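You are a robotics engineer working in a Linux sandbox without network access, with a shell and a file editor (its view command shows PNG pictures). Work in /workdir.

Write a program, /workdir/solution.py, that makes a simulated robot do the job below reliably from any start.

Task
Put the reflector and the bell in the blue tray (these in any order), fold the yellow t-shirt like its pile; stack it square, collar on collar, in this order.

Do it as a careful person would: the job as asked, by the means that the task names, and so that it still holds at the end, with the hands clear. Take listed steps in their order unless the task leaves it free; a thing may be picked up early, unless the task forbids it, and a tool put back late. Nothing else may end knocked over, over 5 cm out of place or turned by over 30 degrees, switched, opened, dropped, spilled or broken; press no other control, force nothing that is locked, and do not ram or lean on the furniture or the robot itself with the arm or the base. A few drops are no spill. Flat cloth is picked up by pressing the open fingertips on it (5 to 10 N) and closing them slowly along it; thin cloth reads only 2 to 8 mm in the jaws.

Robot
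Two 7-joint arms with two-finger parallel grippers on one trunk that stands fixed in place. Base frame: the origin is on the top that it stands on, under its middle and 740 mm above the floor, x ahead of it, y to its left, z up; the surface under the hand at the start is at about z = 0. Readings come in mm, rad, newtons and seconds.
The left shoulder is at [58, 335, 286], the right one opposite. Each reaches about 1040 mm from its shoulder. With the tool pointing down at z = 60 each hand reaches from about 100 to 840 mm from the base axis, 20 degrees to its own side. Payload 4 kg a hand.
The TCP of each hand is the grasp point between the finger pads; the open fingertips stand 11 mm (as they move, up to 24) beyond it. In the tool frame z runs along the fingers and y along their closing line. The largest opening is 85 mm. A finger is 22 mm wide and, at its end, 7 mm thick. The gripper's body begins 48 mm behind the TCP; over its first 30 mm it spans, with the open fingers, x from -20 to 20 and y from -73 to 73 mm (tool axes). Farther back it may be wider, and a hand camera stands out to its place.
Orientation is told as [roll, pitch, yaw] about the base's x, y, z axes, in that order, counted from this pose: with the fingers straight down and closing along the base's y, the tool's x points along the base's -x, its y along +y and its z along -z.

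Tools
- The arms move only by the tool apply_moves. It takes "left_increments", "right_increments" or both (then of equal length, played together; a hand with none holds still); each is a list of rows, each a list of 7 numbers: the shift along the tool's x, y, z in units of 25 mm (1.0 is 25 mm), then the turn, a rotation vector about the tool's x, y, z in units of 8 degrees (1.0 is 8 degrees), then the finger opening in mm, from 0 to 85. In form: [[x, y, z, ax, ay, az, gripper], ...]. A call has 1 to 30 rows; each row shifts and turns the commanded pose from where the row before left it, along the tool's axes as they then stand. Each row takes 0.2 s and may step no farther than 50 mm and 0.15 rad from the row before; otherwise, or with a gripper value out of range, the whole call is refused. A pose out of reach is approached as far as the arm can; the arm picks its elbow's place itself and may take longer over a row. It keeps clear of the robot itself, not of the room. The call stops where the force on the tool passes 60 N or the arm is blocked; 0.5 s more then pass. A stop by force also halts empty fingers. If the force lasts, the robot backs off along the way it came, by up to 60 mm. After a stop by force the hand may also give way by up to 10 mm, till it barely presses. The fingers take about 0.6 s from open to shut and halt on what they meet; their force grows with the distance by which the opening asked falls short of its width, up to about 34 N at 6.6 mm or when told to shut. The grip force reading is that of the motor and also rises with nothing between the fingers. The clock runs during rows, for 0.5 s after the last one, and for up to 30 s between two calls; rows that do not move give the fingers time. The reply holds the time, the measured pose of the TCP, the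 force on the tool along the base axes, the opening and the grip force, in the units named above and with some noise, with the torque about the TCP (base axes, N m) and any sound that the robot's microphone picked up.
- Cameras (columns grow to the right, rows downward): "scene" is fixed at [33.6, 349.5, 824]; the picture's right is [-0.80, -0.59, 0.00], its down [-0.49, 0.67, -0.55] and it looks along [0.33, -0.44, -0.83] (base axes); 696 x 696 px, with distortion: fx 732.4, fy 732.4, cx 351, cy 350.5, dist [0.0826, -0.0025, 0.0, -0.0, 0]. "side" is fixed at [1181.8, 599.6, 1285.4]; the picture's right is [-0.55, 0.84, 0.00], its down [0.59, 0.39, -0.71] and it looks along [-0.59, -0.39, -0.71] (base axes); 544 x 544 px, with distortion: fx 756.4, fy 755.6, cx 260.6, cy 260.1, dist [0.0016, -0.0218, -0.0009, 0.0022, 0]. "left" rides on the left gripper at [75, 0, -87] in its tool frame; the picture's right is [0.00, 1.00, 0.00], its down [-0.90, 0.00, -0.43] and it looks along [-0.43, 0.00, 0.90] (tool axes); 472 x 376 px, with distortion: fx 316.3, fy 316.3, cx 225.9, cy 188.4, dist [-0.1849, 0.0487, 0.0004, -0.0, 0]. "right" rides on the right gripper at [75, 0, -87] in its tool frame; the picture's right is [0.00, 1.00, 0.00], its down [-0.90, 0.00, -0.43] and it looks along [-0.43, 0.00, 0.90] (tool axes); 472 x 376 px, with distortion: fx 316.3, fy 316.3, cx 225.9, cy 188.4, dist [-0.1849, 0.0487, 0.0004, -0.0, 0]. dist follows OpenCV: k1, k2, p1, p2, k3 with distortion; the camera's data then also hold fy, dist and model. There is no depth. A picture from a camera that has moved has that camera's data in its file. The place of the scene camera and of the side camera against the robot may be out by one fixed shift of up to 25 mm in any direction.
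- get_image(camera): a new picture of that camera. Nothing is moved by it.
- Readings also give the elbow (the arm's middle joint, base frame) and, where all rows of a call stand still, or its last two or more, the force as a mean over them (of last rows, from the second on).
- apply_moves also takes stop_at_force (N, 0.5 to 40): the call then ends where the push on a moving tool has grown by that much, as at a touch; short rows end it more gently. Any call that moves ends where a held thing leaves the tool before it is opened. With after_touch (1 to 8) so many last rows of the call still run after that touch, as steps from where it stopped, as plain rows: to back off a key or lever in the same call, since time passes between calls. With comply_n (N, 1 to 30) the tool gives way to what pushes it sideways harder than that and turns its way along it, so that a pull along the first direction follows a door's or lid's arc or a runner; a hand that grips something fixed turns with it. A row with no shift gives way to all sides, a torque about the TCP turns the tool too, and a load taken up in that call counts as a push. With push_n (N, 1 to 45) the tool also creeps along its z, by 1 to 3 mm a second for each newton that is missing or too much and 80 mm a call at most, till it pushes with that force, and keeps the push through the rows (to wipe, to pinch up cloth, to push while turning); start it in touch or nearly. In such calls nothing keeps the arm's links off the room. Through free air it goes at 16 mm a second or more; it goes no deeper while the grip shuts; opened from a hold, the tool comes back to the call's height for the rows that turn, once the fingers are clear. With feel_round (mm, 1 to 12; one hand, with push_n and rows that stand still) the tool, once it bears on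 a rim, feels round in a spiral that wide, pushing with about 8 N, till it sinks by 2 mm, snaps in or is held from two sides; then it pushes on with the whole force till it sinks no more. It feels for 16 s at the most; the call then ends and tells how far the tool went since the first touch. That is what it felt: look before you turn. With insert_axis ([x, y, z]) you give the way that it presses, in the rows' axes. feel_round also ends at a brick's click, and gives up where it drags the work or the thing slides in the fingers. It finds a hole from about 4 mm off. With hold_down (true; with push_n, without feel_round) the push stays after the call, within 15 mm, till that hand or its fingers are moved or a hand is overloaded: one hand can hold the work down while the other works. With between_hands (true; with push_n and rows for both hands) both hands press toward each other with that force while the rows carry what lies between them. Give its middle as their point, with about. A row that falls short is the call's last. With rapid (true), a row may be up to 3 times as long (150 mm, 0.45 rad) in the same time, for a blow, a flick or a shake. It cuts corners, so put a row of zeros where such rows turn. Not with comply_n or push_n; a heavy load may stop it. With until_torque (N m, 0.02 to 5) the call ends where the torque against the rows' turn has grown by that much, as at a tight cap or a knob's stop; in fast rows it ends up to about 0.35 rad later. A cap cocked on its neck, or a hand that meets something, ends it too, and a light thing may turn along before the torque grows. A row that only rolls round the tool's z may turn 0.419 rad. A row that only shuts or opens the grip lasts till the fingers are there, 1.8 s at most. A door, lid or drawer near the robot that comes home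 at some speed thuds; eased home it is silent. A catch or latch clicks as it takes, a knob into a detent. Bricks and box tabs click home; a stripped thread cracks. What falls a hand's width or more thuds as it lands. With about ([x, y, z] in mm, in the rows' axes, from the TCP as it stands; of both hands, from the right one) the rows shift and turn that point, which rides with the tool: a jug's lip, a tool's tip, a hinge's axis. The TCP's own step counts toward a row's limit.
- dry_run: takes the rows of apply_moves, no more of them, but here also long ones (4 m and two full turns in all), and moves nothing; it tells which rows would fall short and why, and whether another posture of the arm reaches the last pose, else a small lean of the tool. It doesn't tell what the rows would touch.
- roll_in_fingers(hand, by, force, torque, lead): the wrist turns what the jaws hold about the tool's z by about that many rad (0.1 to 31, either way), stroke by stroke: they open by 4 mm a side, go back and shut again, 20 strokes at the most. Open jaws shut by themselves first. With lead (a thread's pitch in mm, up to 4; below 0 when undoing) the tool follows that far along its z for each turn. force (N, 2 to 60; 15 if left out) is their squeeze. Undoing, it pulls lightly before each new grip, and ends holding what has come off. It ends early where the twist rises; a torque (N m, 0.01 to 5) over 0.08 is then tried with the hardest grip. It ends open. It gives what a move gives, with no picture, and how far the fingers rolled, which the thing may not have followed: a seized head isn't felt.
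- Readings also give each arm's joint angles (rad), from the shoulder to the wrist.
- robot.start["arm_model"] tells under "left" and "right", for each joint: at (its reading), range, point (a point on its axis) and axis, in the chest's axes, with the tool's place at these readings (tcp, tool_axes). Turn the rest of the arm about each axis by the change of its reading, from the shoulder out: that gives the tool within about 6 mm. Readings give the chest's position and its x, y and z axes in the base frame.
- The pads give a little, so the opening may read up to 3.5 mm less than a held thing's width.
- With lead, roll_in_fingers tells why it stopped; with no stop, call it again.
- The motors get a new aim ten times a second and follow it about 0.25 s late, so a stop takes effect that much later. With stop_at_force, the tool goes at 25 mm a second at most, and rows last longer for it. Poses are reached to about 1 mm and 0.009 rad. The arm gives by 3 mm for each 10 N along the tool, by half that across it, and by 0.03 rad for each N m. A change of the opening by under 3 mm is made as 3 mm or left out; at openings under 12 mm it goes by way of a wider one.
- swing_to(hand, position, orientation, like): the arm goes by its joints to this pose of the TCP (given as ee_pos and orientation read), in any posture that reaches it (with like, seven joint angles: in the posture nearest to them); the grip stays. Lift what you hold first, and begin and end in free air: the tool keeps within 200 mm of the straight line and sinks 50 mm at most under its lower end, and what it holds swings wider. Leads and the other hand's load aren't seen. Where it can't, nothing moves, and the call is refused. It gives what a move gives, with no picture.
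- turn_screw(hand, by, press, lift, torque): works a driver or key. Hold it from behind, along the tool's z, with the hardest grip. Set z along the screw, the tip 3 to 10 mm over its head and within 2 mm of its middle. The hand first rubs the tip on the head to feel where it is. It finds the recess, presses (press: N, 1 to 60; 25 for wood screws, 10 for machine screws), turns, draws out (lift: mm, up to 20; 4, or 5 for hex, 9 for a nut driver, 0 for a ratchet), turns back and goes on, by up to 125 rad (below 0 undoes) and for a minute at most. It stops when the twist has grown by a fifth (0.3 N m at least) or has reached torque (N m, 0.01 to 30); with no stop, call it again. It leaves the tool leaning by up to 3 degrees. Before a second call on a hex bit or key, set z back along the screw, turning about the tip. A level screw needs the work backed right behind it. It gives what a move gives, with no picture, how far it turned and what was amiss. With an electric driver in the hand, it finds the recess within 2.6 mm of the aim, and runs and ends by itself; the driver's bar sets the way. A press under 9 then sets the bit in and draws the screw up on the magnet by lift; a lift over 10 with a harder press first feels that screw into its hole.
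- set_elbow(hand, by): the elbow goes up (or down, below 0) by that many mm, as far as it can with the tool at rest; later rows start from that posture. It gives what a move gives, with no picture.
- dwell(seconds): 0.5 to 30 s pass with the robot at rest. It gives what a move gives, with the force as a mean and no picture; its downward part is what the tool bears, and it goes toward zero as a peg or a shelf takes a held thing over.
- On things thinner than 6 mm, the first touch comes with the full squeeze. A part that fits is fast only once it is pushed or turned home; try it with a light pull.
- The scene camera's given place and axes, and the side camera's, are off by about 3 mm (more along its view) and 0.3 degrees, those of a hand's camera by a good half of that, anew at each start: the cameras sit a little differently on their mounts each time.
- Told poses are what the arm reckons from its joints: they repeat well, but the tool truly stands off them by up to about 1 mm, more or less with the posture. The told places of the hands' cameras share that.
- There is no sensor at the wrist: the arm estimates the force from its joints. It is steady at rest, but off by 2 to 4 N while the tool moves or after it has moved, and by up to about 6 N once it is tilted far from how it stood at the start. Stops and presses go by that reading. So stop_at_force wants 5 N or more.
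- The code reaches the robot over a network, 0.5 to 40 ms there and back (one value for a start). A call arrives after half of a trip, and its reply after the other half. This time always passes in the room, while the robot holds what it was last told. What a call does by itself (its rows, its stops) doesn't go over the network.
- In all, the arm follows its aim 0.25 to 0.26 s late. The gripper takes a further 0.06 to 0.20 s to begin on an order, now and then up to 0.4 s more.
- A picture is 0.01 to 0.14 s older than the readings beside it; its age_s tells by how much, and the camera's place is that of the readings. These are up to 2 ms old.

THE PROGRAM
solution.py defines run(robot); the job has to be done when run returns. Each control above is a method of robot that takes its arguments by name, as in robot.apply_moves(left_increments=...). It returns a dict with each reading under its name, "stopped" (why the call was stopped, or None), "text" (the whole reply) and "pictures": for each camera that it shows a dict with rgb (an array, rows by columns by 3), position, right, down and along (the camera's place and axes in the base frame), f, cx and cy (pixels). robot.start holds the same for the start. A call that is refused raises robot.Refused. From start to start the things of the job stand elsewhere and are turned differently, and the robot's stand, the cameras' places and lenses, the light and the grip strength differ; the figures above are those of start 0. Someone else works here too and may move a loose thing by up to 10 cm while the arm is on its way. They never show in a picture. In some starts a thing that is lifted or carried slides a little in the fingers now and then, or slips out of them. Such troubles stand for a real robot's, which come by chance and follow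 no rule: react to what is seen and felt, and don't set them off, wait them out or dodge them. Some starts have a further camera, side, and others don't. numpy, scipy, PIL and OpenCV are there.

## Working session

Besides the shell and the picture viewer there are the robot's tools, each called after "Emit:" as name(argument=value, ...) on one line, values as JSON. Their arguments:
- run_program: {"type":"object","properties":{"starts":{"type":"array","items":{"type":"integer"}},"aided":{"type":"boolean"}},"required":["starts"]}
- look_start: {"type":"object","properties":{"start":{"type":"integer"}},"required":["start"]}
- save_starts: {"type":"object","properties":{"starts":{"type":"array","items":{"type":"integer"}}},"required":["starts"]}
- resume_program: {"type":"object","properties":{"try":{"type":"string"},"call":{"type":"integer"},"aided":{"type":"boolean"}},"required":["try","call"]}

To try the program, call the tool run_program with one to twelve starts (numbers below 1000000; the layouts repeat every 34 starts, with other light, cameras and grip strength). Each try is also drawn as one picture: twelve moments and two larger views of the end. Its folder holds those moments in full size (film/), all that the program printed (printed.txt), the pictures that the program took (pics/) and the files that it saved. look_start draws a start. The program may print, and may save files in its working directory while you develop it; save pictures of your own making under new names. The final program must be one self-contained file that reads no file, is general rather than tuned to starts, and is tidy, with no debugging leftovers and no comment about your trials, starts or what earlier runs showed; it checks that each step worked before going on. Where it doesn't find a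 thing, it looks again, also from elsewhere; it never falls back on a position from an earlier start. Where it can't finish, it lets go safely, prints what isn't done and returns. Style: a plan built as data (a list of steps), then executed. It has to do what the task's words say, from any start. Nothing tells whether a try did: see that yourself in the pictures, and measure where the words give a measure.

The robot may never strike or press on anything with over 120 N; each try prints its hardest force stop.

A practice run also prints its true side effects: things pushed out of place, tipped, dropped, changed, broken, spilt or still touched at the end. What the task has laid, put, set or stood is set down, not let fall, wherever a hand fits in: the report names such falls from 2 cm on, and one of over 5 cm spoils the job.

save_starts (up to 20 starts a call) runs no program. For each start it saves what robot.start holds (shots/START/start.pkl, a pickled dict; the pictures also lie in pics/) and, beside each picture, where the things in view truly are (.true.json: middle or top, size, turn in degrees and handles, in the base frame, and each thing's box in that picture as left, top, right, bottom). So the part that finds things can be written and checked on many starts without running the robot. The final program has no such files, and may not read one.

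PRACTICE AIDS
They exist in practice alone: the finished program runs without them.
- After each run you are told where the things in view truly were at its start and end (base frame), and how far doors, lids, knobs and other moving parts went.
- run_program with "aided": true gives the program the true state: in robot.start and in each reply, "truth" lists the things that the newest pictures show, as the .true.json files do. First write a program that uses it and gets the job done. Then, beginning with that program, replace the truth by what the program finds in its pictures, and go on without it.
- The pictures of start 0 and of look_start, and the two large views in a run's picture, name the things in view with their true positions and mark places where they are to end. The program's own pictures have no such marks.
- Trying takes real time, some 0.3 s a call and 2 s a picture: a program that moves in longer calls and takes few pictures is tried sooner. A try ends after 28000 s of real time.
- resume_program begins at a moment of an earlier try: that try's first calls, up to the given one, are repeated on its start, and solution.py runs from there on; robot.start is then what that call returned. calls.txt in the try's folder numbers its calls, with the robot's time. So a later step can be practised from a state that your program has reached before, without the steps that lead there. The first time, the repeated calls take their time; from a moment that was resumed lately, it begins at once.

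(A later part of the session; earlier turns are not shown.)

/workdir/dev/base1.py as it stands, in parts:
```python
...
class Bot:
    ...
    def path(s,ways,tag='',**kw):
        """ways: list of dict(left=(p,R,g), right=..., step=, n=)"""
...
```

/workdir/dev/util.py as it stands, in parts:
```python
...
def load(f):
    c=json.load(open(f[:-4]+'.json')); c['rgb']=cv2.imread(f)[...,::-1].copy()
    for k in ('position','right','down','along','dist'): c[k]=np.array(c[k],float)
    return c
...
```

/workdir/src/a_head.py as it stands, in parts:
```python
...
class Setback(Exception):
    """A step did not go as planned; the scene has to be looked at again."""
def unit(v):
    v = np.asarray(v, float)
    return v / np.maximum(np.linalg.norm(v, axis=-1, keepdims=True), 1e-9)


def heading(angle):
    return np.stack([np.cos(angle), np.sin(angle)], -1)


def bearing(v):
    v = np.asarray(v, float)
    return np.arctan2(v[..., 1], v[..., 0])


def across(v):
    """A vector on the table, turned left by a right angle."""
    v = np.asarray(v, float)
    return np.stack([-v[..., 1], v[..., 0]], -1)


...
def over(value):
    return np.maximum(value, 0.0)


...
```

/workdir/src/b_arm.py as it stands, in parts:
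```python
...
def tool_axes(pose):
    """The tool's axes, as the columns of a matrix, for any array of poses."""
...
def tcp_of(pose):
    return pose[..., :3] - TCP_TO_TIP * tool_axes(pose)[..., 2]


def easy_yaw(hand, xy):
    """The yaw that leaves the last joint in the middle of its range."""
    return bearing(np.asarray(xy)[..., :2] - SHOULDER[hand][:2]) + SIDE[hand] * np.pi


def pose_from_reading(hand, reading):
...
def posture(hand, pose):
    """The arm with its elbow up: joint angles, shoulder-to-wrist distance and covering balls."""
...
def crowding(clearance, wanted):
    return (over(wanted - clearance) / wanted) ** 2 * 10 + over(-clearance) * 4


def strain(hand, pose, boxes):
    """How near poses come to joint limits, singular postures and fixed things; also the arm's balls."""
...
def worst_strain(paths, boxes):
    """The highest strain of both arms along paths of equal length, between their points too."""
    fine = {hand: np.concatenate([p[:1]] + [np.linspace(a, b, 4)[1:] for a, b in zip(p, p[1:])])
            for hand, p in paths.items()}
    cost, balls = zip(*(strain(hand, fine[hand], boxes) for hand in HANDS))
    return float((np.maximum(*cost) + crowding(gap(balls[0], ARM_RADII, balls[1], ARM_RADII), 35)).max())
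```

```bash
cd /workdir; cat dev/base1.py; cat dev/e3.py; cat dev/util.py dev/maps.py dev/mont.py
```

```text
import time, pickle, os
import numpy as np, cv2
from scipy.spatial.transform import Rotation as Rot
R0 = np.diag([-1.0, 1.0, -1.0])
def rpy(r=0,p=0,y=0):
    return Rot.from_euler('xyz',[r,p,y]).as_matrix() @ R0
def tool(yaw,pitch=0): return rpy(0,np.radians(pitch),np.radians(yaw))
class Bot:
    def __init__(s, robot):
        s.r=robot; s.last=robot.start; s.t0=time.time(); print('wall',s.t0)
    def pose(s,h):
        return np.array(s.last[h+'_ee_pos']), rpy(*s.last[h+'_orientation'])
    def path(s,ways,tag='',**kw):
        """ways: list of dict(left=(p,R,g), right=..., step=, n=)"""
        hands=[h for h in ('left','right') if any(h in w for w in ways)]
        cur={h:(*s.pose(h),min(85,s.last[h+'_gripper_width'])) for h in hands}
        rows={h:[] for h in hands}
        for w in ways:
            n=w.get('n',1); step=w.get('step',45)
            for h in hands:
                if h in w:
                    p,R,g=w[h]
                    n=max(n,int(np.ceil(np.linalg.norm(np.array(p)-cur[h][0])/step)),int(np.ceil(Rot.from_matrix(cur[h][1].T@R).magnitude()/0.145)))
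            for h in hands:
                p0,Rc,g0=cur[h]; p,R,g=w.get(h,cur[h]); p=np.array(p,float)
                rv=Rot.from_matrix(Rc.T@R).as_rotvec()/n
                for i in range(n):
                    gi=g0+(g-g0)*(i+1)/n if w.get('ramp') else g
                    rows[h].append([*map(float,Rc.T@(p-p0)/n/25),*map(float,np.degrees(rv)/8),float(gi)])
                    Rc=Rc@Rot.from_rotvec(rv).as_matrix()
                cur[h]=(p,R,g)
        N=len(rows[hands[0]])
        for i in range(0,N,30):
            t0=time.time(); ts=s.last['time']
            L=s.last=s.r.apply_moves(**{h+'_increments':v[i:i+30] for h,v in rows.items()},**kw)
            print(tag,N,'rows t %.1f (+%.1f)'%(L['time'],L['time']-ts),'real %.1f'%(time.time()-t0),L['stopped'],[(h[0],L[h+'_ee_pos'],L[h+'_ft_force'],L[h+'_gripper_width']) for h in hands])
            if L['stopped']: break
        if not kw and (L['stopped'] or any(np.linalg.norm(s.pose(h)[0]-cur[h][0])>12 for h in hands)):
            print(L['text']); raise SystemExit
        return L
    def swing(s,h,p,yaw,pitch=0):
        sg=1 if h=='left' else -1
        az=np.arctan2(p[1]-sg*330,p[0]-60)
        q7=(np.pi+sg*(az-np.radians(yaw))+np.pi)%(2*np.pi)-np.pi
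        t0=time.time()
        s.last=L=s.r.swing_to(hand=h,position=list(map(float,p)),orientation=[0.,float(np.radians(pitch)),float(np.radians((yaw+180)%360-180))],like=[float(-sg*az),.35,0.,1.5,0.,1.3,float(q7)])
        print('swing',L['time'],'real %.1f'%(time.time()-t0),L[h+'_ee_pos'],L[h+'_joint angles'])
    def snap(s,cam):
        return s.r.get_image(camera=cam)
    def shirt(s,cams=('left','scene','side')):
        out=None
        for c in cams:
            for t in s.snap(c).get('truth',[]):
                if t['name']=='yellow t-shirt': out=t
        print(out); return out
def run(robot):
  try: run1(robot)
  except SystemExit: pass
def run1(robot):
    b=Bot(robot)
    T={t['name']:t for t in robot.start['truth']}['yellow t-shirt']
    A=np.array(T['own_corners'][2][:2]); B=np.array(T['own_corners'][3][:2]); C=np.array(T['centre'][:2])
    var={456:0,340:1,393:2,396:3}[int(C[0])]
    a=np.degrees(np.arctan2(*(A-B)[::-1]))-90
    u=(A-B)/np.linalg.norm(A-B)
    A=A+u*4; B=B-u*14
    def W(pl,pr,z,RL,RR,g,**k): return dict(left=([*pl,z],RL,g),right=([*pr,z],RR,g),**k)
    def pinch(A,B,RL,RR,g=36,z=25.5):
        b.path([W(A,B,140,RL,RR,g)],'over')
        b.path([W(A,B,40,RL,RR,g),W(A,B,z,RL,RR,g,n=2),W(A,B,z,RL,RR,g)],'down')
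        b.path([W(A,B,z+.5,RL,RR,0,n=5,ramp=True),W(A,B,z+.5,RL,RR,0)],'shut')
    RL=tool(a+90,12); RR=tool(a-90,12)
    b.swing('right',[450,-300,280],-90); b.swing('left',[450,330,280],110)
    pinch(A,B,RL,RR)
    yc=[60,140,20,100][var]
    L9,R9=tool(90),tool(-90)
    b.path([W(A+u*20,B-u*20,120,RL,RR,0),W((480,yc+160),(480,yc-160),250,L9,R9,0),W((540,yc+200),(540,yc-200),330,L9,R9,0)],'lift')
    b.shirt(('side',))
    def V(x,z,p=0,g=0,w=200,yaw=90,**k):
        tl=Rot.from_euler('y',p,degrees=True).as_matrix()
        return W((x,yc+w),(x,yc-w),z,tl@tool(yaw),tl@tool(-yaw),g,**k)
    b.path([V(530,280),V(280,40,10),V(260,32,10),V(260,32,10,40,n=2),V(280,120,10,40,210)],'lay')
    b.path([dict(left=([420,yc+60,380],tool(180,-10),85),right=([450,-330,300],tool(-90),85))],'look')
    T=b.shirt()
    H=sorted([np.array(p[:2]) for p in T['own_corners'][:2]],key=lambda p:-p[1])
    yaw=[90,180,90,180][var]
    b.path([dict(left=([450,yc+160,250],tool(yaw),36))],'aside')
    pinch(H[0],H[1],tool(yaw),tool(-yaw))
    w=np.linalg.norm(H[0]-H[1])/2-(2 if yaw==90 else 8)
    k=dict(w=w,yaw=yaw)
    b.path([W(H[0],H[1],60,tool(yaw),tool(-yaw),0),V(450,250,**k),V(430,440,-10,**k),],'lift2')
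    b.shirt(('scene','side'))
    if var<2: b.path([V(560,470,-25,**k),V(600,420,-25,**k),V(400,220,0,**k),V(250,80,15,**k),V(170,34,22,**k),V(170,34,22,40,n=2,**k),V(200,130,22,40,**k)],'lay2')
    else: b.path([V(520,380,-10,**k),V(540,240,0,**k),V(500,80,0,**k),V(300,50,10,**k),V(170,34,22,**k),V(170,34,22,40,n=2,**k),V(200,130,22,40,**k)],'lay2')
    b.path([dict(left=([420,yc+60,380],tool(180,-10),85),right=([450,-330,300],tool(-90),85))],'look')
    b.shirt()
    b.path([dict(left=([380,yc,330],tool(180,25),85))],'look'); b.snap('left')
    print('wall',time.time())
import json, cv2, numpy as np, sys
sys.path.insert(0,'/workdir/dev')
from maps import project, ortho
def load(f):
    c=json.load(open(f[:-4]+'.json')); c['rgb']=cv2.imread(f)[...,::-1].copy()
    for k in ('position','right','down','along','dist'): c[k]=np.array(c[k],float)
    return c
def grid(im,xr,yr,res,step=50):
    im=im.copy()
    for x in range(int(np.ceil(xr[0]/step))*step,xr[1],step):
        v=int((x-xr[0])/res); im[v,::4]=255; cv2.putText(im,str(x),(0,v-2),0,.4,(0,255,0),1)
    for y in range(int(np.ceil(yr[0]/step))*step,yr[1],step):
        u=int((y-yr[0])/res); im[::4,u]=255; cv2.putText(im,str(y),(u+2,10),0,.4,(0,255,0),1)
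    return im
import pickle, numpy as np, cv2
def project(c,P):
    d=P-np.array(c['position']); z=d@np.array(c['along']); x=d@np.array(c['right'])/z; y=d@np.array(c['down'])/z
    k1,k2,p1,p2,k3=c['dist']; r=x*x+y*y; k=1+k1*r+k2*r*r+k3*r**3
    u=c['f']*(x*k+2*p1*x*y+p2*(r+2*x*x))+c['cx']; v=c['fy']*(y*k+p1*(r+2*y*y)+2*p2*x*y)+c['cy']
    bad=(z<1)|(r>1.6)
    return np.where(bad,-1,u),np.where(bad,-1,v)
def ortho(c,xr=(-100,900),yr=(-900,900),res=4,z=0):
    X,Y=np.meshgrid(np.arange(*xr,res),np.arange(*yr,res),indexing='ij')
    u,v=project(c,np.stack([X,Y,X*0+z],-1).astype(float))
    im=cv2.remap(c['rgb'][...,::-1],u.astype('f4'),v.astype('f4'),cv2.INTER_CUBIC)
    return im,(u>=0)&(v>=0)&(u<c['rgb'].shape[1]-1)&(v<c['rgb'].shape[0]-1)
if __name__=='__main__':
  ims=[]
  for s in range(34):
    d=pickle.load(open(f'shots/{s}/start.pkl','rb'))
    out=None
    for cam in ['side','scene','right','left']:
        im,ok=ortho(d['pictures'][cam],res=4.5)
        h=cv2.cvtColor(im,cv2.COLOR_BGR2HSV)
        good=ok&(h[...,1]>70)&(h[...,2]>50)
        if out is None: out=im*0; have=ok&False; any_=ok&False
        out[ok&~any_]=im[ok&~any_]; any_|=ok
        out[good&~have]=im[good&~have]; have|=good
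    for x in range(0,900,200): cv2.line(out,(0,int((x+100)/4.5)),(400,int((x+100)/4.5)),(255,255,255),1)
    for y in range(-800,900,200): cv2.line(out,(int((y+900)/4.5),0),(int((y+900)/4.5),400),(255,255,255) if y else (0,255,0),1)
    cv2.putText(out,str(s),(5,25),0,0.9,(0,255,0),2); ims.append(out)
  ims+=[out*0]
  cv2.imwrite('view/m.jpg',np.vstack([np.hstack(ims[i:i+5]) for i in range(0,35,5)]))
import sys, cv2, numpy as np
def mont(files,out,cols=2,w=800,h=None):
    ims=[]
    for f in files:
        im=cv2.imread(f) if isinstance(f,str) else f
        hh=h or int(w*0.8)
        s=min(w/im.shape[1],hh/im.shape[0])
        im=cv2.resize(im,None,fx=s,fy=s,interpolation=cv2.INTER_CUBIC if s>1 else cv2.INTER_AREA)
        c=np.zeros((hh,w,3),np.uint8); c[:im.shape[0],:im.shape[1]]=im[:hh,:w]
        if isinstance(f,str): cv2.putText(c,f.split('/')[-1][:-4],(4,16),0,0.55,(0,255,0),1)
        ims.append(c)
    while len(ims)%cols: ims.append(ims[0]*0)
    cv2.imwrite(out,np.vstack([np.hstack(ims[i:i+cols]) for i in range(0,len(ims),cols)]))
if __name__=='__main__':
    mont(sys.argv[3:],'/workdir/view/m.jpg',int(sys.argv[1]),int(sys.argv[2]))
```

View /workdir/start0/pics/000_scene.png

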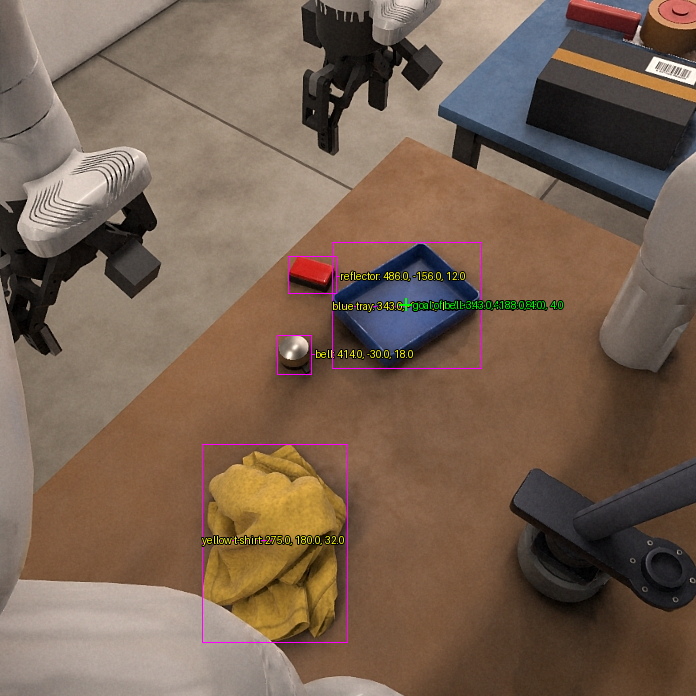

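View /workdir/runs/007_start14/film.png

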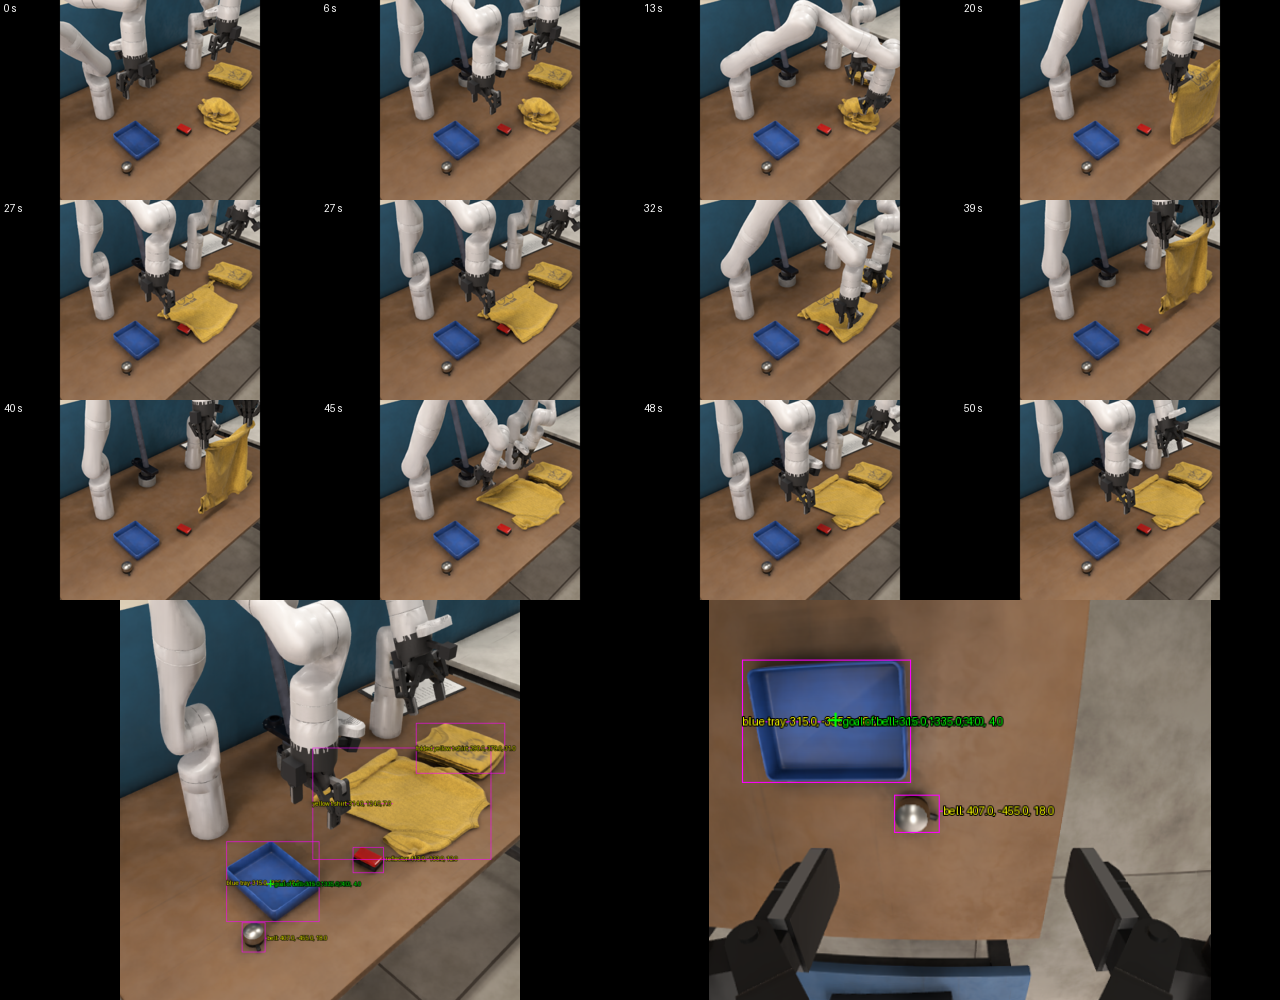

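```bash
cd /workdir; ls runs/007_start14 runs/007_start14/pics shots/0 shots/0/pics; cat shots/0/pics/*scene.true.json; cat runs/007_start14/printed.txt | cut -c1-400 | tail -30
```

```text
runs/007_start14:
calls.txt
film
film.png
pics
printed.txt
solution.py

runs/007_start14/pics:
000_left.json
000_left.png
000_right.json
000_right.png
000_scene.json
000_scene.png
000_side.json
000_side.png
010_side.json
010_side.png
014_left.json
014_left.png
015_scene.json
015_scene.png
016_side.json
016_side.png
024_scene.json
024_scene.png
025_side.json
025_side.png
029_left.json
029_left.png
030_scene.json
030_scene.png
031_side.json
031_side.png
033_left.json
033_left.png

shots/0:
pics
start.pkl

shots/0/pics:
000_left.json
000_left.png
000_left.true.json
000_right.json
000_right.png
000_right.true.json
000_scene.json
000_scene.png
000_scene.true.json
000_side.json
000_side.png
000_side.true.json
{"time_s": 0.0, "things": [{"name": "reflector", "centre": [486.0, -156.0, 12.0], "size": [62.0, 38.0, 24.0], "yaw": 15.0, "tilt": 0, "foot_top_z": [0.0, 24.0], "box": [288, 256, 336, 293]}, {"name": "club tray", "top": [343.0, -188.0, 4.0], "size": [124.0, 164.0], "yaw": -16.0}, {"name": "bell", "centre": [414.0, -30.0, 18.0], "size": [56.0, 44.0, 35.0], "yaw": 163.0, "tilt": 0, "foot_top_z": [0.0, 35.0], "box": [277, 335, 311, 374]}, {"name": "yellow t-shirt", "centre": [275.0, 180.0, 32.0], "corners": [[168.0, 212.0, 2.0], [340.0, 75.0, 3.0], [381.0, 169.0, 10.0], [240.0, 300.0, 11.0]], "top_z": 110.0, "own_corners": [[363.0, 180.0, 2.0], [289.0, 175.0, 2.0], [238.0, 282.0, 1.0], [326.0, 99.0, 1.0]], "lies_open": 0.21, "neck": [190.0, 211.0, 2.0], "box": [202, 444, 347, 642]}, {"name": "blue tray", "centre": [343.0, -188.0, 18.0], "size": [130.0, 170.0, 35.0], "yaw": -16.0, "tilt":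 0, "foot_top_z": [0.0, 35.0], "box": [332, 242, 481, 368]}]}wall 1798400259.9272559
swing 5.6 real 5.8 [449.8, -300.2, 279.9] [-0.026, 0.234, -0.124, 1.682, 0.031, 1.229, 1.463]
swing 9.7 real 5.5 [450.3, 330.2, 280.1] [-0.113, 0.23, -0.134, 1.686, 0.031, 1.225, 1.196]
over 8 rows t 12.6 (+2.9) real 2.8 None [('l', [375.4, 136.1, 139.6], [-1.3, 0.8, 0.4], 36.4), ('r', [549.5, -0.2, 141.6], [-0.9, -0.9, -0.3], 36.7)]
down 6 rows t 15.1 (+2.5) real 14.3 None [('l', [374.7, 136.3, 26.9], [0.3, -0.9, 2.9], 36.7), ('r', [547.3, -0.6, 25.6], [0.1, -2.0, 3.3], 36.7)]
shut 6 rows t 16.8 (+1.7) real 15.2 None [('l', [374.6, 134.9, 27.7], [-0.3, -2.0, 6.5], 3.1), ('r', [548.5, 0.5, 26.9], [1.3, -0.1, 3.1], 3.1)]
lift 13 rows t 20.1 (+3.3) real 31.8 None [('l', [539.4, 261.5, 327.1], [-1.0, 0.0, -0.6], 2.7), ('r', [539.2, -139.9, 327.6], [-0.4, 0.3, 0.9], 3.1)]
{'name': 'yellow t-shirt', 'centre': [547.0, 38.0, 206.0], 'corners': [[528.0, 268.0, 301.0], [539.0, -154.0, 315.0], [555.0, -148.0, 276.0], [540.0, 274.0, 307.0]], 'top_z': 319.0, 'own_corners': [[558.0, -123.0, 32.0], [568.0, 173.0, 17.0], [540.0, 258.0, 300.0], [539.0, -131.0, 305.0]], 'lies_open': 0.19, 'neck': [535.0, 50.0, 179.0]}
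lay 16 rows t 24.3 (+4.2) real 62.9 None [('l', [280.2, 270.3, 119.9], [-2.1, 0.7, -0.1], 40.1), ('r', [280.6, -148.8, 120.9], [-0.6, -1.0, -0.5], 40.5)]
look 11 rows t 27.0 (+2.7) real 4.2 None [('l', [419.6, 118.9, 379.8], [-1.2, 1.6, 0.1], 85.3), ('r', [450.5, -330.5, 299.4], [0.1, -1.9, 1.7], 85.3)]
{'name': 'yellow t-shirt', 'centre': [347.0, 39.0, 9.0], 'corners': [[255.0, 271.0, 9.0], [257.0, -156.0, 3.0], [522.0, -130.0, 9.0], [484.0, 190.0, 15.0]], 'top_z': 34.0, 'own_corners': [[522.0, -130.0, 9.0], [464.0, 148.0, 1.0], [262.0, 259.0, 7.0], [260.0, -133.0, 13.0]], 'lies_open': 0.61, 'neck': [369.0, 44.0, 2.0]}
aside 11 rows t 29.9 (+2.9) real 2.7 None [('l', [451.1, 219.8, 249.9], [-0.8, -0.4, -0.8], 36.4)]
over 6 rows t 32.4 (+2.5) real 2.6 None [('l', [463.9, 148.2, 140.1], [0.1, 0.1, 0.5], 36.4), ('r', [523.3, -131.2, 141.9], [0.4, 0.8, -0.4], 35.7)]
down 6 rows t 34.9 (+2.5) real 16.2 None [('l', [463.4, 148.0, 27.2], [-0.1, 1.3, 2.1], 36.7), ('r', [522.3, -129.0, 25.7], [0.8, -1.6, 3.5], 36.0)]
shut 6 rows t 36.6 (+1.7) real 17.8 None [('l', [465.6, 146.6, 28.3], [-0.1, 0.3, 8.0], 6.5), ('r', [521.7, -128.8, 26.7], [-0.1, -0.5, 4.1], 2.4)]
lift2 11 rows t 39.5 (+2.9) real 31.3 None [('l', [430.8, 201.4, 437.2], [-0.5, 0.3, -1.6], 6.1), ('r', [430.9, -77.8, 437.9], [-0.5, 0.0, 1.5], 2.4)]
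{'name': 'yellow t-shirt', 'centre': [432.0, 117.0, 242.0], 'corners': [[395.0, 272.0, 152.0], [434.0, -81.0, 419.0], [434.0, -81.0, 419.0], [484.0, 242.0, 101.0]], 'top_z': 430.0, 'own_corners': [[434.0, -81.0, 419.0], [434.0, 200.0, 409.0], [407.0, 229.0, 140.0], [440.0, -50.0, 86.0]], 'lies_open': 0.13, 'neck': [430.0, 186.0, 61.0]}
lay2 25 rows t 45.5 (+6.0) real 53.2 None [('l', [199.4, 201.3, 129.9], [-1.5, 1.4, 0.4], 40.1), ('r', [201.2, -79.8, 129.5], [0.7, -0.1, -1.4], 40.5)]
look 11 rows t 48.2 (+2.7) real 6.5 None [('l', [421.6, 118.6, 378.5], [-1.4, 0.1, -0.2], 85.3), ('r', [450.4, -330.4, 300.3], [0.4, 0.0, 1.2], 85.3)]
{'name': 'yellow t-shirt', 'centre': [314.0, 124.0, 7.0], 'corners': [[156.0, 245.0, 11.0], [161.0, -74.0, 4.0], [480.0, -52.0, 7.0], [488.0, 249.0, 2.0]], 'top_z': 33.0, 'own_corners': [[173.0, -84.0, 13.0], [164.0, 201.0, 6.0], [333.0, 242.0, 1.0], [474.0, -46.0, 15.0]], 'lies_open': 0.73, 'neck': [491.0, 198.0, 2.0]}
look 5 rows t 49.8 (+1.6) real 1.5 None [('l', [380.3, 60.2, 329.3], [0.7, -0.2, -1.2], 85.3)]
wall 1798400549.5785801
```

```bash
cd /workdir; cat > /tmp/a.py <<'E'
import pickle, numpy as np
from scipy.spatial.transform import Rotation as R
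for s in range(0,34,2):
    d=pickle.load(open(f'shots/{s}/start.pkl','rb'))
    c=d['pictures']['left']
    A=R.from_euler('xyz',d['left_orientation']).as_matrix()@np.diag([-1.,1,-1])
    print(s,list(d['pictures']),np.round(A.T@(np.array(c['position'])-d['left_ee_pos'])),np.round(A.T@c['along'],2),c['rgb'].shape,c['f'],c['cx'],c['cy'],np.round(c['dist'],3),d['chest position'])
print(d.keys()); print(c.keys())
E
python3 /tmp/a.py; python3 dev/mont.py 3 472 runs/007_start14/pics/014_left.png runs/007_start14/pics/029_left.png runs/007_start14/pics/033_left.png runs/007_start1/pics/014_left.png runs/007_start10/pics/014_left.png runs/007_start16/pics/014_left.png
```

```text
0 ['scene', 'right', 'left', 'side'] [ 76.   0. -88.] [-0.43 -0.    0.9 ] (376, 472, 3) 316.3 225.9 188.4 [-0.185  0.049  0.    -0.     0.   ] [-0.0, 0.1, 285.6]
2 ['scene', 'right', 'left', 'side'] [ 74.  -0. -88.] [-0.43  0.    0.9 ] (376, 472, 3) 316.3 225.9 188.4 [-0.185  0.049  0.    -0.     0.   ] [0.0, 0.1, 285.7]
4 ['scene', 'right', 'left', 'side'] [ 74.   0. -88.] [-0.43 -0.    0.9 ] (376, 472, 3) 316.3 225.9 188.4 [-0.185  0.049  0.    -0.     0.   ] [0.0, -0.0, 285.8]
6 ['scene', 'right', 'left', 'side'] [ 76.  -0. -88.] [-0.43 -0.    0.9 ] (376, 472, 3) 316.3 225.9 188.4 [-0.185  0.049  0.    -0.     0.   ] [-0.0, 0.0, 285.7]
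8 ['scene', 'right', 'left', 'side'] [ 75.  -1. -88.] [-0.43  0.    0.9 ] (376, 472, 3) 316.3 225.9 188.4 [-0.185  0.049  0.    -0.     0.   ] [0.2, 0.0, 285.7]
10 ['scene', 'right', 'left', 'side'] [ 75.  -1. -88.] [-0.43 -0.    0.9 ] (376, 472, 3) 316.3 225.9 188.4 [-0.185  0.049  0.    -0.     0.   ] [0.2, -0.1, 285.8]
12 ['scene', 'right', 'left', 'side'] [ 76.  -1. -88.] [-0.43  0.    0.9 ] (376, 472, 3) 316.3 225.9 188.4 [-0.185  0.049  0.    -0.     0.   ] [0.1, 0.1, 285.9]
14 ['scene', 'right', 'left', 'side'] [ 75.  -1. -88.] [-0.43  0.    0.9 ] (376, 472, 3) 316.3 225.9 188.4 [-0.185  0.049  0.    -0.     0.   ] [0.0, 0.2, 285.7]
16 ['scene', 'right', 'left', 'side'] [ 75.   1. -88.] [-0.43 -0.    0.9 ] (376, 472, 3) 316.3 225.9 188.4 [-0.185  0.049  0.    -0.     0.   ] [-0.1, 0.1, 285.8]
18 ['scene', 'right', 'left', 'side'] [ 74.  -0. -88.] [-0.43 -0.    0.9 ] (376, 472, 3) 316.3 225.9 188.4 [-0.185  0.049  0.    -0.     0.   ] [-0.2, -0.1, 285.7]
20 ['scene', 'right', 'left', 'side'] [ 75.   1. -88.] [-0.43  0.    0.9 ] (376, 472, 3) 316.3 225.9 188.4 [-0.185  0.049  0.    -0.     0.   ] [-0.0, -0.0, 285.7]
22 ['scene', 'right', 'left', 'side'] [ 75.  -1. -88.] [-0.43  0.    0.9 ] (376, 472, 3) 316.3 225.9 188.4 [-0.185  0.049  0.    -0.     0.   ] [-0.1, -0.1, 285.9]
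24 ['scene', 'right', 'left', 'side'] [ 76.  -0. -88.] [-0.43  0.    0.9 ] (376, 472, 3) 316.3 225.9 188.4 [-0.185  0.049  0.    -0.     0.   ] [0.0, -0.1, 285.9]
26 ['scene', 'right', 'left', 'side'] [ 76.  -0. -88.] [-0.43 -0.    0.9 ] (376, 472, 3) 316.3 225.9 188.4 [-0.185  0.049  0.    -0.     0.   ] [0.0, -0.0, 285.6]
28 ['scene', 'right', 'left', 'side'] [ 75.  -0. -88.] [-0.43 -0.    0.9 ] (376, 472, 3) 316.3 225.9 188.4 [-0.185  0.049  0.    -0.     0.   ] [-0.1, -0.1, 285.7]
30 ['scene', 'right', 'left', 'side'] [ 74.  -0. -88.] [-0.43 -0.    0.9 ] (376, 472, 3) 316.3 225.9 188.4 [-0.185  0.049  0.    -0.     0.   ] [-0.2, -0.2, 285.8]
32 ['scene', 'right', 'left', 'side'] [ 75.   1. -88.] [-0.43  0.    0.9 ] (376, 472, 3) 316.3 225.9 188.4 [-0.185  0.049  0.    -0.     0.   ] [0.1, -0.2, 285.9]
dict_keys(['stopped', 'text', 'time', 'left_ee_pos', 'left_orientation', 'left_ft_force', 'left_torque', 'left_gripper_width', 'left_grasp_force', 'left_joint angles', 'left_elbow', 'right_ee_pos', 'right_orientation', 'right_ft_force', 'right_torque', 'right_gripper_width', 'right_grasp_force', 'right_joint angles', 'right_elbow', 'chest position', 'chest axes', 'pictures', 'arm_model'])
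dict_keys(['position', 'right', 'down', 'along', 'f', 'cx', 'cy', 'fy', 'dist', 'model', 'age_s', 'rgb'])[ WARN:0@0.032] global loadsave.cpp:275 findDecoder imread_('runs/007_start10/pics/014_left.png'): can't open/read file: check file path/integrity
Traceback (most recent call last):
  File "/workdir/dev/mont.py", line 15, in <module>
    mont(sys.argv[3:],'/workdir/view/m.jpg',int(sys.argv[1]),int(sys.argv[2]))
    ~~~~^^^^^^^^^^^^^^^^^^^^^^^^^^^^^^^^^^^^^^^^^^^^^^^^^^^^^^^^^^^^^^^^^^^^^^
  File "/workdir/dev/mont.py", line 7, in mont
    s=min(w/im.shape[1],hh/im.shape[0])
            ^^^^^^^^
AttributeError: 'NoneType' object has no attribute 'shape'
```

View /workdir/view/m.jpg

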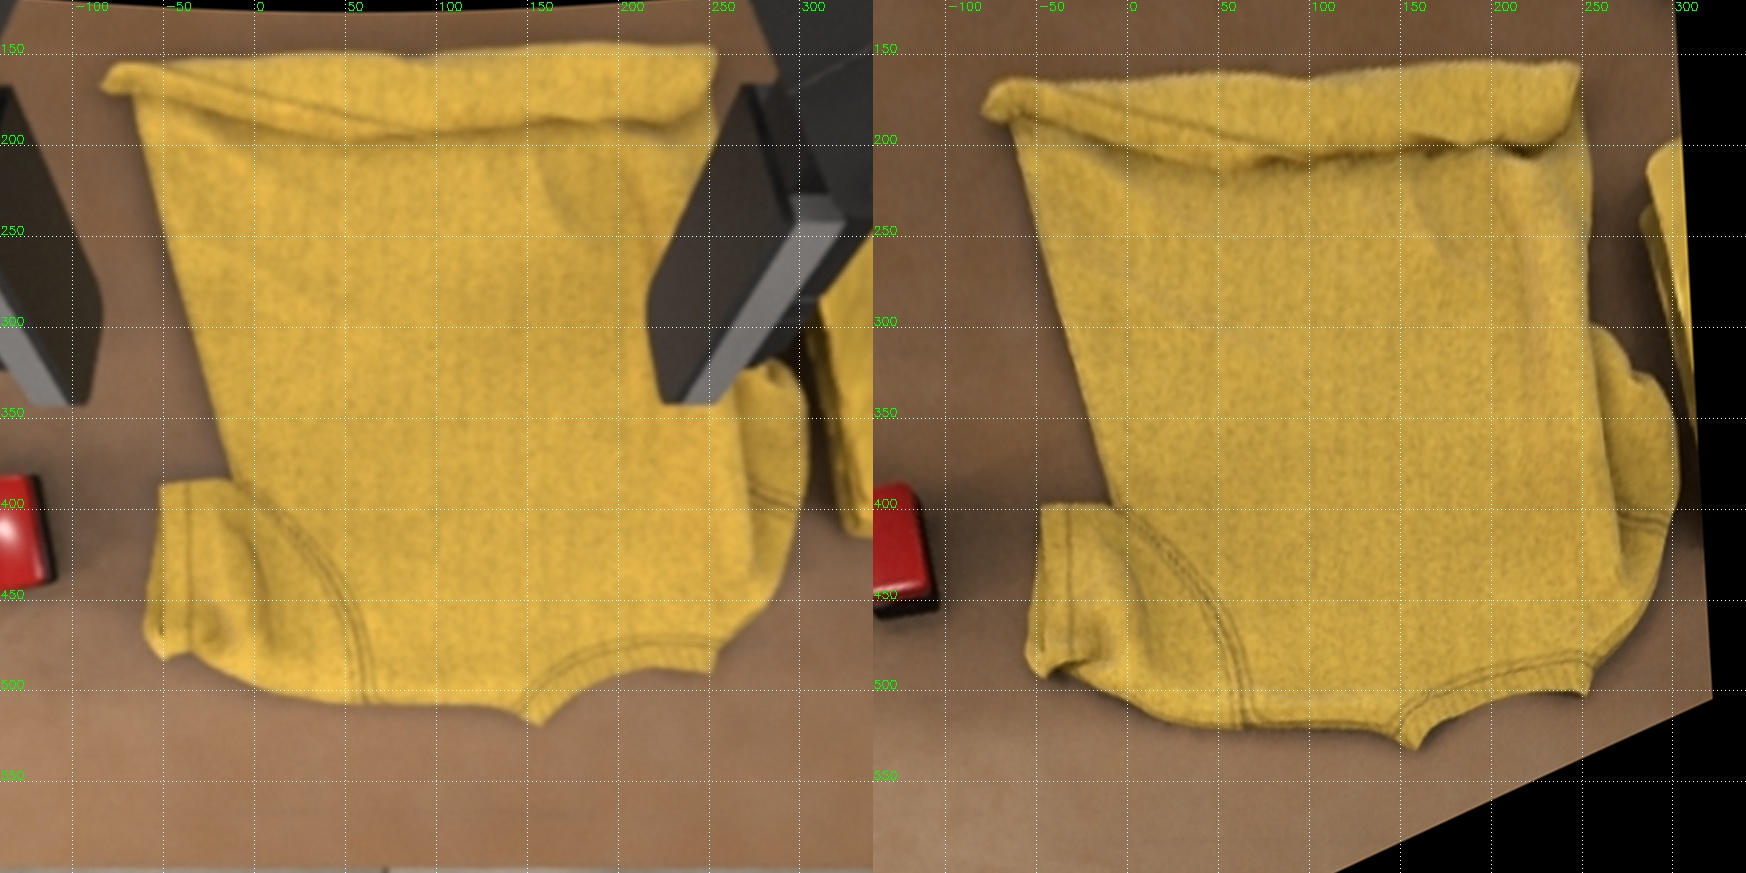

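```bash
cd /workdir; python3 dev/mont.py 3 472 runs/007_start14/pics/014_left.png runs/007_start14/pics/029_left.png runs/007_start14/pics/033_left.png
```

```text
(no output)
```

View /workdir/view/m.jpg

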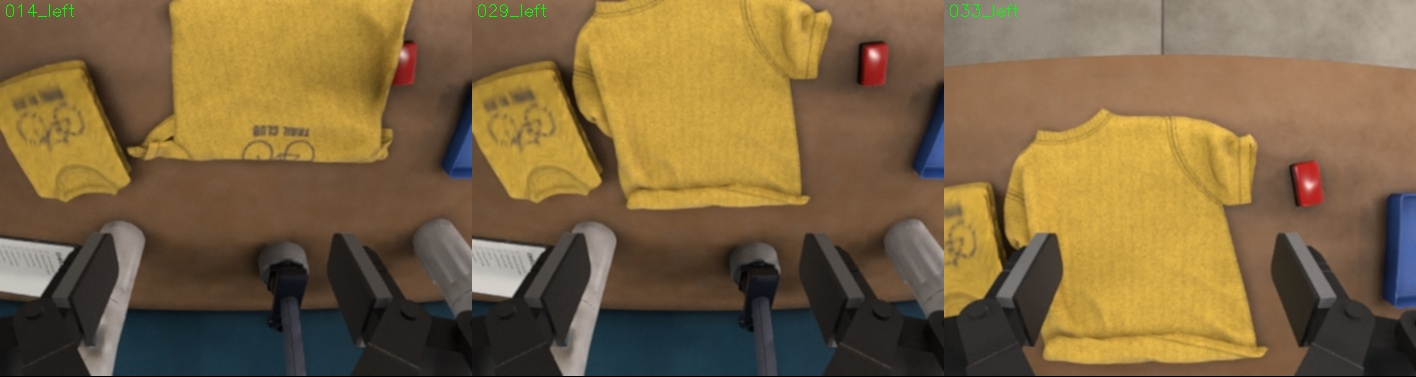

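```bash
cd /workdir; cat > src/c_move.py <<'E'
# ---------------------------------------------------------------- moving the arms

ROW_SHIFT, ROW_TURN, ROWS_PER_CALL = 46.0, 0.135, 30
OPEN, CLEAR_HEIGHT = 85.0, 150.0


def turned(vectors, angle):
    return np.cos(angle)[..., None] * vectors + np.sin(angle)[..., None] * across(vectors)


def to_polar(hand, pose):
    """A pose as seen from the shoulder: bearing, radius, height, yaw off the easy one, lean out and aside."""
    out = pose[:2] - SHOULDER[hand][:2]
    angle = bearing(out)
    return np.array([angle, np.linalg.norm(out), pose[2], pose[3] - easy_yaw(hand, pose), *turned(pose[4:], -angle)])


def from_polar(hand, polar):
    polar = np.asarray(polar, float)
    angle = polar[..., 0]
    return np.concatenate([SHOULDER[hand][:2] + polar[..., 1:2] * heading(angle), polar[..., 2:3],
                           (angle + SIDE[hand] * np.pi + polar[..., 3])[..., None],
                           turned(polar[..., 4:], angle)], -1)


def route(hand, start, goal, height):
    """Poses that lead up from start, round the shoulder and down to goal."""
    ends = [to_polar(hand, pose) for pose in (start, goal)]
    if np.linalg.norm(goal[:2] - start[:2]) > 30 or np.abs(goal[3:] - start[3:]).max() > 0.2:
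        for end in ends:
            end[2] = max(end[2], height)
    return np.concatenate([[start], from_polar(hand, np.linspace(*ends, 4)), [goal]])


class Arms:
    """Both arms: the poses they were sent to, and the moves from there."""

    def __init__(self, robot):
        self.robot = robot
        self.boxes = []
        self.grip = {hand: OPEN for hand in HANDS}
        self.rows = {hand: [] for hand in HANDS}
        self.busy = set()
        self.reading = robot.start
        self.pose = self.measured()

    def measured(self):
        return {hand: pose_from_reading(hand, self.reading) for hand in HANDS}

    def width(self, hand):
        return self.reading[hand + "_gripper_width"]

    def call(self, control, **arguments):
        try:
            self.reading = getattr(self.robot, control)(**arguments)
        except self.robot.Refused as refusal:
            self.pose = self.measured()
            raise Setback(f"{control} was refused: {refusal}")

    def add(self, poses=None, grips=None, step=ROW_SHIFT, rows=1):
        """Append rows that lead straight to the poses; the openings hold from the first of them."""
        poses, grips = poses or {}, grips or {}
        for hand, pose in poses.items():
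            shift = np.linalg.norm(tcp_of(pose) - tcp_of(self.pose[hand]))
            turn = np.linalg.norm(pose[3:] - self.pose[hand][3:])
            rows = max(rows, int(np.ceil(shift / step)), int(np.ceil(turn / ROW_TURN)))
        if not rows:
            return
        self.grip.update(grips)
        self.busy.update(poses, grips)
        for hand in HANDS:
            way = np.linspace(self.pose[hand], poses.get(hand, self.pose[hand]), rows + 1)
            axes = tool_axes(way)
            back = np.swapaxes(axes[:-1], 1, 2)
            shifts = (back @ np.diff(tcp_of(way), axis=0)[..., None])[..., 0] / 25
            turns = np.degrees(Rotation.from_matrix(back @ axes[1:]).as_rotvec()) / 8
            self.rows[hand] += np.column_stack([shifts, turns, np.full(rows, self.grip[hand])]).tolist()
            self.pose[hand] = way[-1]

    def play(self, **options):
        """Run the rows collected so far. Without options, the hands have to arrive."""
        rows, busy = self.rows, self.busy or set(HANDS)
        self.rows, self.busy = {hand: [] for hand in HANDS}, set()
        stopped = None
        for first in range(0, len(rows["left"]), ROWS_PER_CALL):
            part = {hand: rows[hand][first:first + ROWS_PER_CALL] for hand in busy}
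            self.call("apply_moves", **{hand + "_increments": part[hand] for hand in busy}, **options)
            stopped = self.reading["stopped"]
            if stopped or "out of reach" in self.reading["text"]:
                break
        measured = self.measured()
        short = max(np.linalg.norm(tcp_of(measured[hand]) - tcp_of(self.pose[hand])) for hand in HANDS) > 12
        if stopped or short or options:
            self.pose.update({hand: measured[hand] for hand in busy})
        if (stopped or short) and not options:
            raise Setback(f"the move ended early: {stopped or 'out of reach'}")
        return stopped

    def follow(self, paths, step=ROW_SHIFT):
        for poses in zip(*paths.values()):
            moved = {hand: pose for hand, pose in zip(paths, poses) if np.abs(pose - self.pose[hand]).max() > 1e-6}
            self.add(moved, step=step, rows=0)

    def swing(self, hand, pose):
        """Go to a pose by the joints, in the posture with the elbow up."""
        turn = Rotation.from_matrix(tool_axes(pose) @ TOOL_DOWN).as_euler("xyz")
        self.call("swing_to", hand=hand, position=tcp_of(pose).tolist(), orientation=turn.tolist(),
                  like=posture(hand, pose)[0].tolist())
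        self.pose[hand] = self.measured()[hand]

    def aside(self, hand, others, sight=None):
        """A resting pose that is clear of the other hand's poses and of the balls in sight."""
        polar = np.array([(SIDE[hand] * angle, radius, z, 0, 0, 0) for angle in np.radians(np.arange(-20, 91, 15))
                          for radius in (350, 480) for z in (240, 380)])
        poses = np.concatenate([[self.pose[hand]], from_polar(hand, polar)])
        cost, balls = strain(hand, poses, self.boxes)
        other = posture(OTHER[hand], np.reshape(others, (-1, 6)))[2]
        cost += crowding(gap(balls[:, None], ARM_RADII, other[None], ARM_RADII).min(1), 90)
        if sight is not None:
            cost += crowding(gap(balls, ARM_RADII, sight, np.full(len(sight), 25.0)), 20)
        cost += np.linalg.norm(poses[:, :3] - self.pose[hand][:3], axis=1) / 300 + over(CLEAR_HEIGHT - poses[:, 2])
        return poses[cost.argmin()]

    def travel(self, goals, grips=None):
        """Append the easiest way through free air to the goals, and set the openings on the way."""
        goals = {**self.pose, **goals}
        orders = [[goals]]
        for first in HANDS:
            second = OTHER[first]
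            out_of_the_way = self.aside(second, route(first, self.pose[first], goals[first], CLEAR_HEIGHT))
            orders.append([{first: goals[first]}, {second: goals[second]}])
            orders.append([{second: out_of_the_way}, {first: goals[first]}, {second: goals[second]}])
        options = []
        for order, height in itertools.product(orders, (CLEAR_HEIGHT, 300.0)):
            at, legs = dict(self.pose), []
            for leg in order:
                legs.append({hand: route(hand, at[hand], leg.get(hand, at[hand]), height) for hand in HANDS})
                at.update(leg)
            paths = {hand: np.concatenate([leg[hand] for leg in legs]) for hand in HANDS}
            options.append((worst_strain(paths, self.boxes) + 2 * len(order) + height / 150, paths))
        cost, paths = min(options, key=lambda option: option[0])
        if cost > 4 * TOO_TIGHT + worst_strain({hand: self.pose[hand][None] for hand in HANDS}, self.boxes):
            raise Setback("there is no free way for the arms")
        self.follow({hand: path[:2] for hand, path in paths.items()})
        self.grip.update(grips or {})
        self.busy.update(grips or {})
        self.follow({hand: path[2:] for hand, path in paths.items()})
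E
cat > src/d_look.py <<'E'
# ---------------------------------------------------------------- looking

CAMERA_PLACE = np.array([75.0, 0.0, -87.0])
CAMERA_AXES = np.array([[0.0, 1.0, 0.0], [-0.90, 0.0, -0.43], [-0.43, 0.0, 0.90]]).T


class Sheet:
    """A map of square cells on the table; rows grow with x and columns with y."""

    def __init__(self, low, high, cell):
        self.low, self.cell = np.asarray(low, float), cell
        self.shape = tuple(np.ceil((np.asarray(high) - self.low) / cell).astype(int))
        self.xy = self.place(np.stack(np.indices(self.shape), -1))

    @classmethod
    def around(cls, middle, reach, cell):
        return cls(np.asarray(middle) - reach, np.asarray(middle) + reach, cell)

    def place(self, cells):
        return self.low + self.cell * np.asarray(cells)

    def read(self, image, xy, outside=0.0):
        cells = np.moveaxis((np.asarray(xy)[..., :2] - self.low) / self.cell, -1, 0)
        flat = ndimage.map_coordinates(image, cells.reshape(2, -1), output=np.float32, order=1, cval=outside)
        return flat.reshape(cells.shape[1:])


def behind_fingers(x, y):
    """Which places of a hand camera's picture (in focal lengths from its middle) the open fingers hide."""
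    return (y > 0.115) & (np.abs(x) > 0.305 + 0.35 * over(y - 0.27))


class View:
    """One picture of a hand's camera, with the parts that show the robot itself masked."""

    def __init__(self, picture, balls):
        self.rgb = np.asarray(picture["rgb"])
        self.position = np.asarray(picture["position"], float)
        self.axes = np.array([picture[key] for key in ("right", "down", "along")], float).T
        self.focal = np.array([picture["f"], picture.get("fy", picture["f"])])
        self.middle = np.array([picture["cx"], picture["cy"]])
        self.dist = picture.get("dist", [0.0] * 5)
        rows, columns = np.indices(self.rgb.shape[:2])
        hidden = behind_fingers((columns - self.middle[0]) / self.focal[0], (rows - self.middle[1]) / self.focal[1])
        hidden = hidden.astype(np.uint8)
        for *centre, radius in balls:
            sight = centre - self.position
            first = unit(np.cross(sight, self.axes[:, 0]))
            ring = heading(np.linspace(0, 2 * np.pi, 16)) @ np.array([first, unit(np.cross(sight, first))])
            outline = self.pixels(centre + 1.1 * radius * ring)
            outline = outline[outline[:, 0] > -999]
            if len(outline) > 2:
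                cv2.fillConvexPoly(hidden, cv2.convexHull(outline.astype(np.int32)), 1)
        self.free = 1 - hidden
        self.free[[0, -1]] = self.free[:, [0, -1]] = 0

    def pixels(self, points):
        local = (points - self.position) @ self.axes
        x, y = (local[..., k] / np.maximum(local[..., 2], 1.0) for k in (0, 1))
        k1, k2, p1, p2, k3 = self.dist
        r = np.minimum(x * x + y * y, 3.0)
        gain = 1 + r * (k1 + r * (k2 + r * k3))
        bent = np.stack([x * gain + 2 * p1 * x * y + p2 * (r + 2 * x * x),
                         y * gain + 2 * p2 * x * y + p1 * (r + 2 * y * y)], -1)
        return np.where((r < 3.0)[..., None], bent * self.focal + self.middle, -1000.0)

    def top(self, sheet, z):
        """The picture laid onto the level plane at height z, and where it shows that plane."""
        where = self.pixels(np.dstack([sheet.xy, np.full(sheet.shape, z)])).astype(np.float32)
        return (cv2.remap(self.rgb, where, None, cv2.INTER_CUBIC),
                cv2.remap(self.free, where, None, cv2.INTER_NEAREST) > 0)


def viewpoint(arms, points, hands=HANDS, nearest=230.0, avoid=()):
    """The hand and the pose from which the points are all seen, as near and as steeply as may be."""
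    aim = points.mean(0)
    offsets = np.arange(-270, 271, 54)
    grid = np.array(list(itertools.product(offsets, offsets, (150, 210, 280, 350, 420, 490),
                                           np.radians(np.arange(-90, 91, 30)), np.radians([-12, 0, 12, 25, 38]))))
    best = []
    for hand in hands:
        tips = np.column_stack([aim[:2] + grid[:, :2], grid[:, 2]])
        yaws = easy_yaw(hand, tips) + grid[:, 3]
        poses = np.column_stack([tips, yaws, -grid[:, 4:] * heading(yaws)])
        axes = tool_axes(poses)
        cameras = tips + axes @ (CAMERA_PLACE - [0, 0, TCP_TO_TIP])
        local = (points[None] - cameras[:, None]) @ axes @ CAMERA_AXES
        x, y = (local[..., k] / np.maximum(local[..., 2], 1.0) for k in (0, 1))
        hidden = (np.abs(x) > 0.72) | (np.abs(y) > 0.58) | behind_fingers(x, y)
        sight = aim - cameras
        distance = np.linalg.norm(sight, axis=1)
        cost = (40 * hidden.mean(1) + np.abs(distance - nearest) / 80 + 10 * (1 - (sight[:, 2] / distance) ** 2)
                + np.abs(poses[:, 3] - arms.pose[hand][3]) * 0.25
                + np.linalg.norm(tips - arms.pose[hand][:3], axis=1) / 700)
        for view in avoid:
            cost += over(120 - np.linalg.norm(cameras - view.position, axis=1)) / 20
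        reachable = np.linalg.norm(tips - (WRIST_TO_TCP + TCP_TO_TIP) * axes[..., 2] - SHOULDER[hand], axis=1) < 700
        few = np.argsort(cost + 100 * ~reachable)[:600]
        cost = cost[few] + strain(hand, poses[few], arms.boxes)[0]
        best.append((cost.min(), hand, poses[few[cost.argmin()]], cameras[few[cost.argmin()]]))
    return min(best, key=lambda choice: choice[0])[1:]


def snap(arms, hand):
    fixed = np.concatenate([MAST_BALLS, *COLUMN_BALLS.values()])
    other = np.column_stack([posture(OTHER[hand], arms.pose[OTHER[hand]])[2], ARM_RADII])
    return View(arms.robot.get_image(camera=hand)["pictures"][hand], np.concatenate([fixed, other]))


def look_at(arms, points, **wishes):
    """Take a picture that shows the points, with the other arm out of the way."""
    hand, pose, camera = viewpoint(arms, points, **wishes)
    sight = np.linspace(points, np.tile(camera, (len(points), 1)), 8).reshape(-1, 3)
    arms.travel({hand: pose, OTHER[hand]: arms.aside(OTHER[hand], pose, sight)}, {hand: OPEN})
    arms.add(grips={hand: OPEN})
    arms.play()
    return snap(arms, hand)


def disc(middle, radius, z=0.0):
    """Points that stand for a round patch."""
    ring = np.asarray(middle)[:2] + radius * heading(np.arange(12) * np.pi / 6)
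    return np.column_stack([ring, np.full(12, z)])
E
grep -n "out of reach" -r runs/*/printed.txt | cut -c1-500 | head -3; cat runs/007_start14/calls.txt | head -8 | cut -c1-300; cat runs/007_start14/pics/014_left.json
```

```text
runs/004_start0/printed.txt:14:left hand out of reach, approached as far as the arm can: row 6 (row 6: joint 4 at its end (1 is at the shoulder); short by 0.0 mm and 0.0 rad)
runs/007_start10/printed.txt:17:left hand out of reach, approached as far as the arm can: row 9 (row 9: joint 6, 7 at its end (1 is at the shoulder); short by 8.0 mm and 0.035 rad)
runs/007_start16/printed.txt:15:left hand out of reach, approached as far as the arm can: row 1 (row 1: joint 4 at its end (1 is at the shoulder); short by 31.0 mm and 0.0 rad)
1 5.6 s swing_to
2 9.7 s swing_to
3 12.6 s apply_moves
4 15.1 s apply_moves
5 16.8 s apply_moves
6 20.1 s apply_moves
7 20.1 s get_image
8 24.3 s apply_moves
{"position": [508.8, 118.0, 452.9], "right": [-0.0027, -1.0, -0.0032], "down": [-0.812, 0.0004, 0.5836], "along": [-0.5836, 0.0041, -0.812], "f": 316.3, "cx": 225.9, "cy": 188.4, "fy": 316.3, "dist": [-0.1849, 0.0487, 0.0004, -0.0, 0], "model": "radial", "age_s": 0.121}
```

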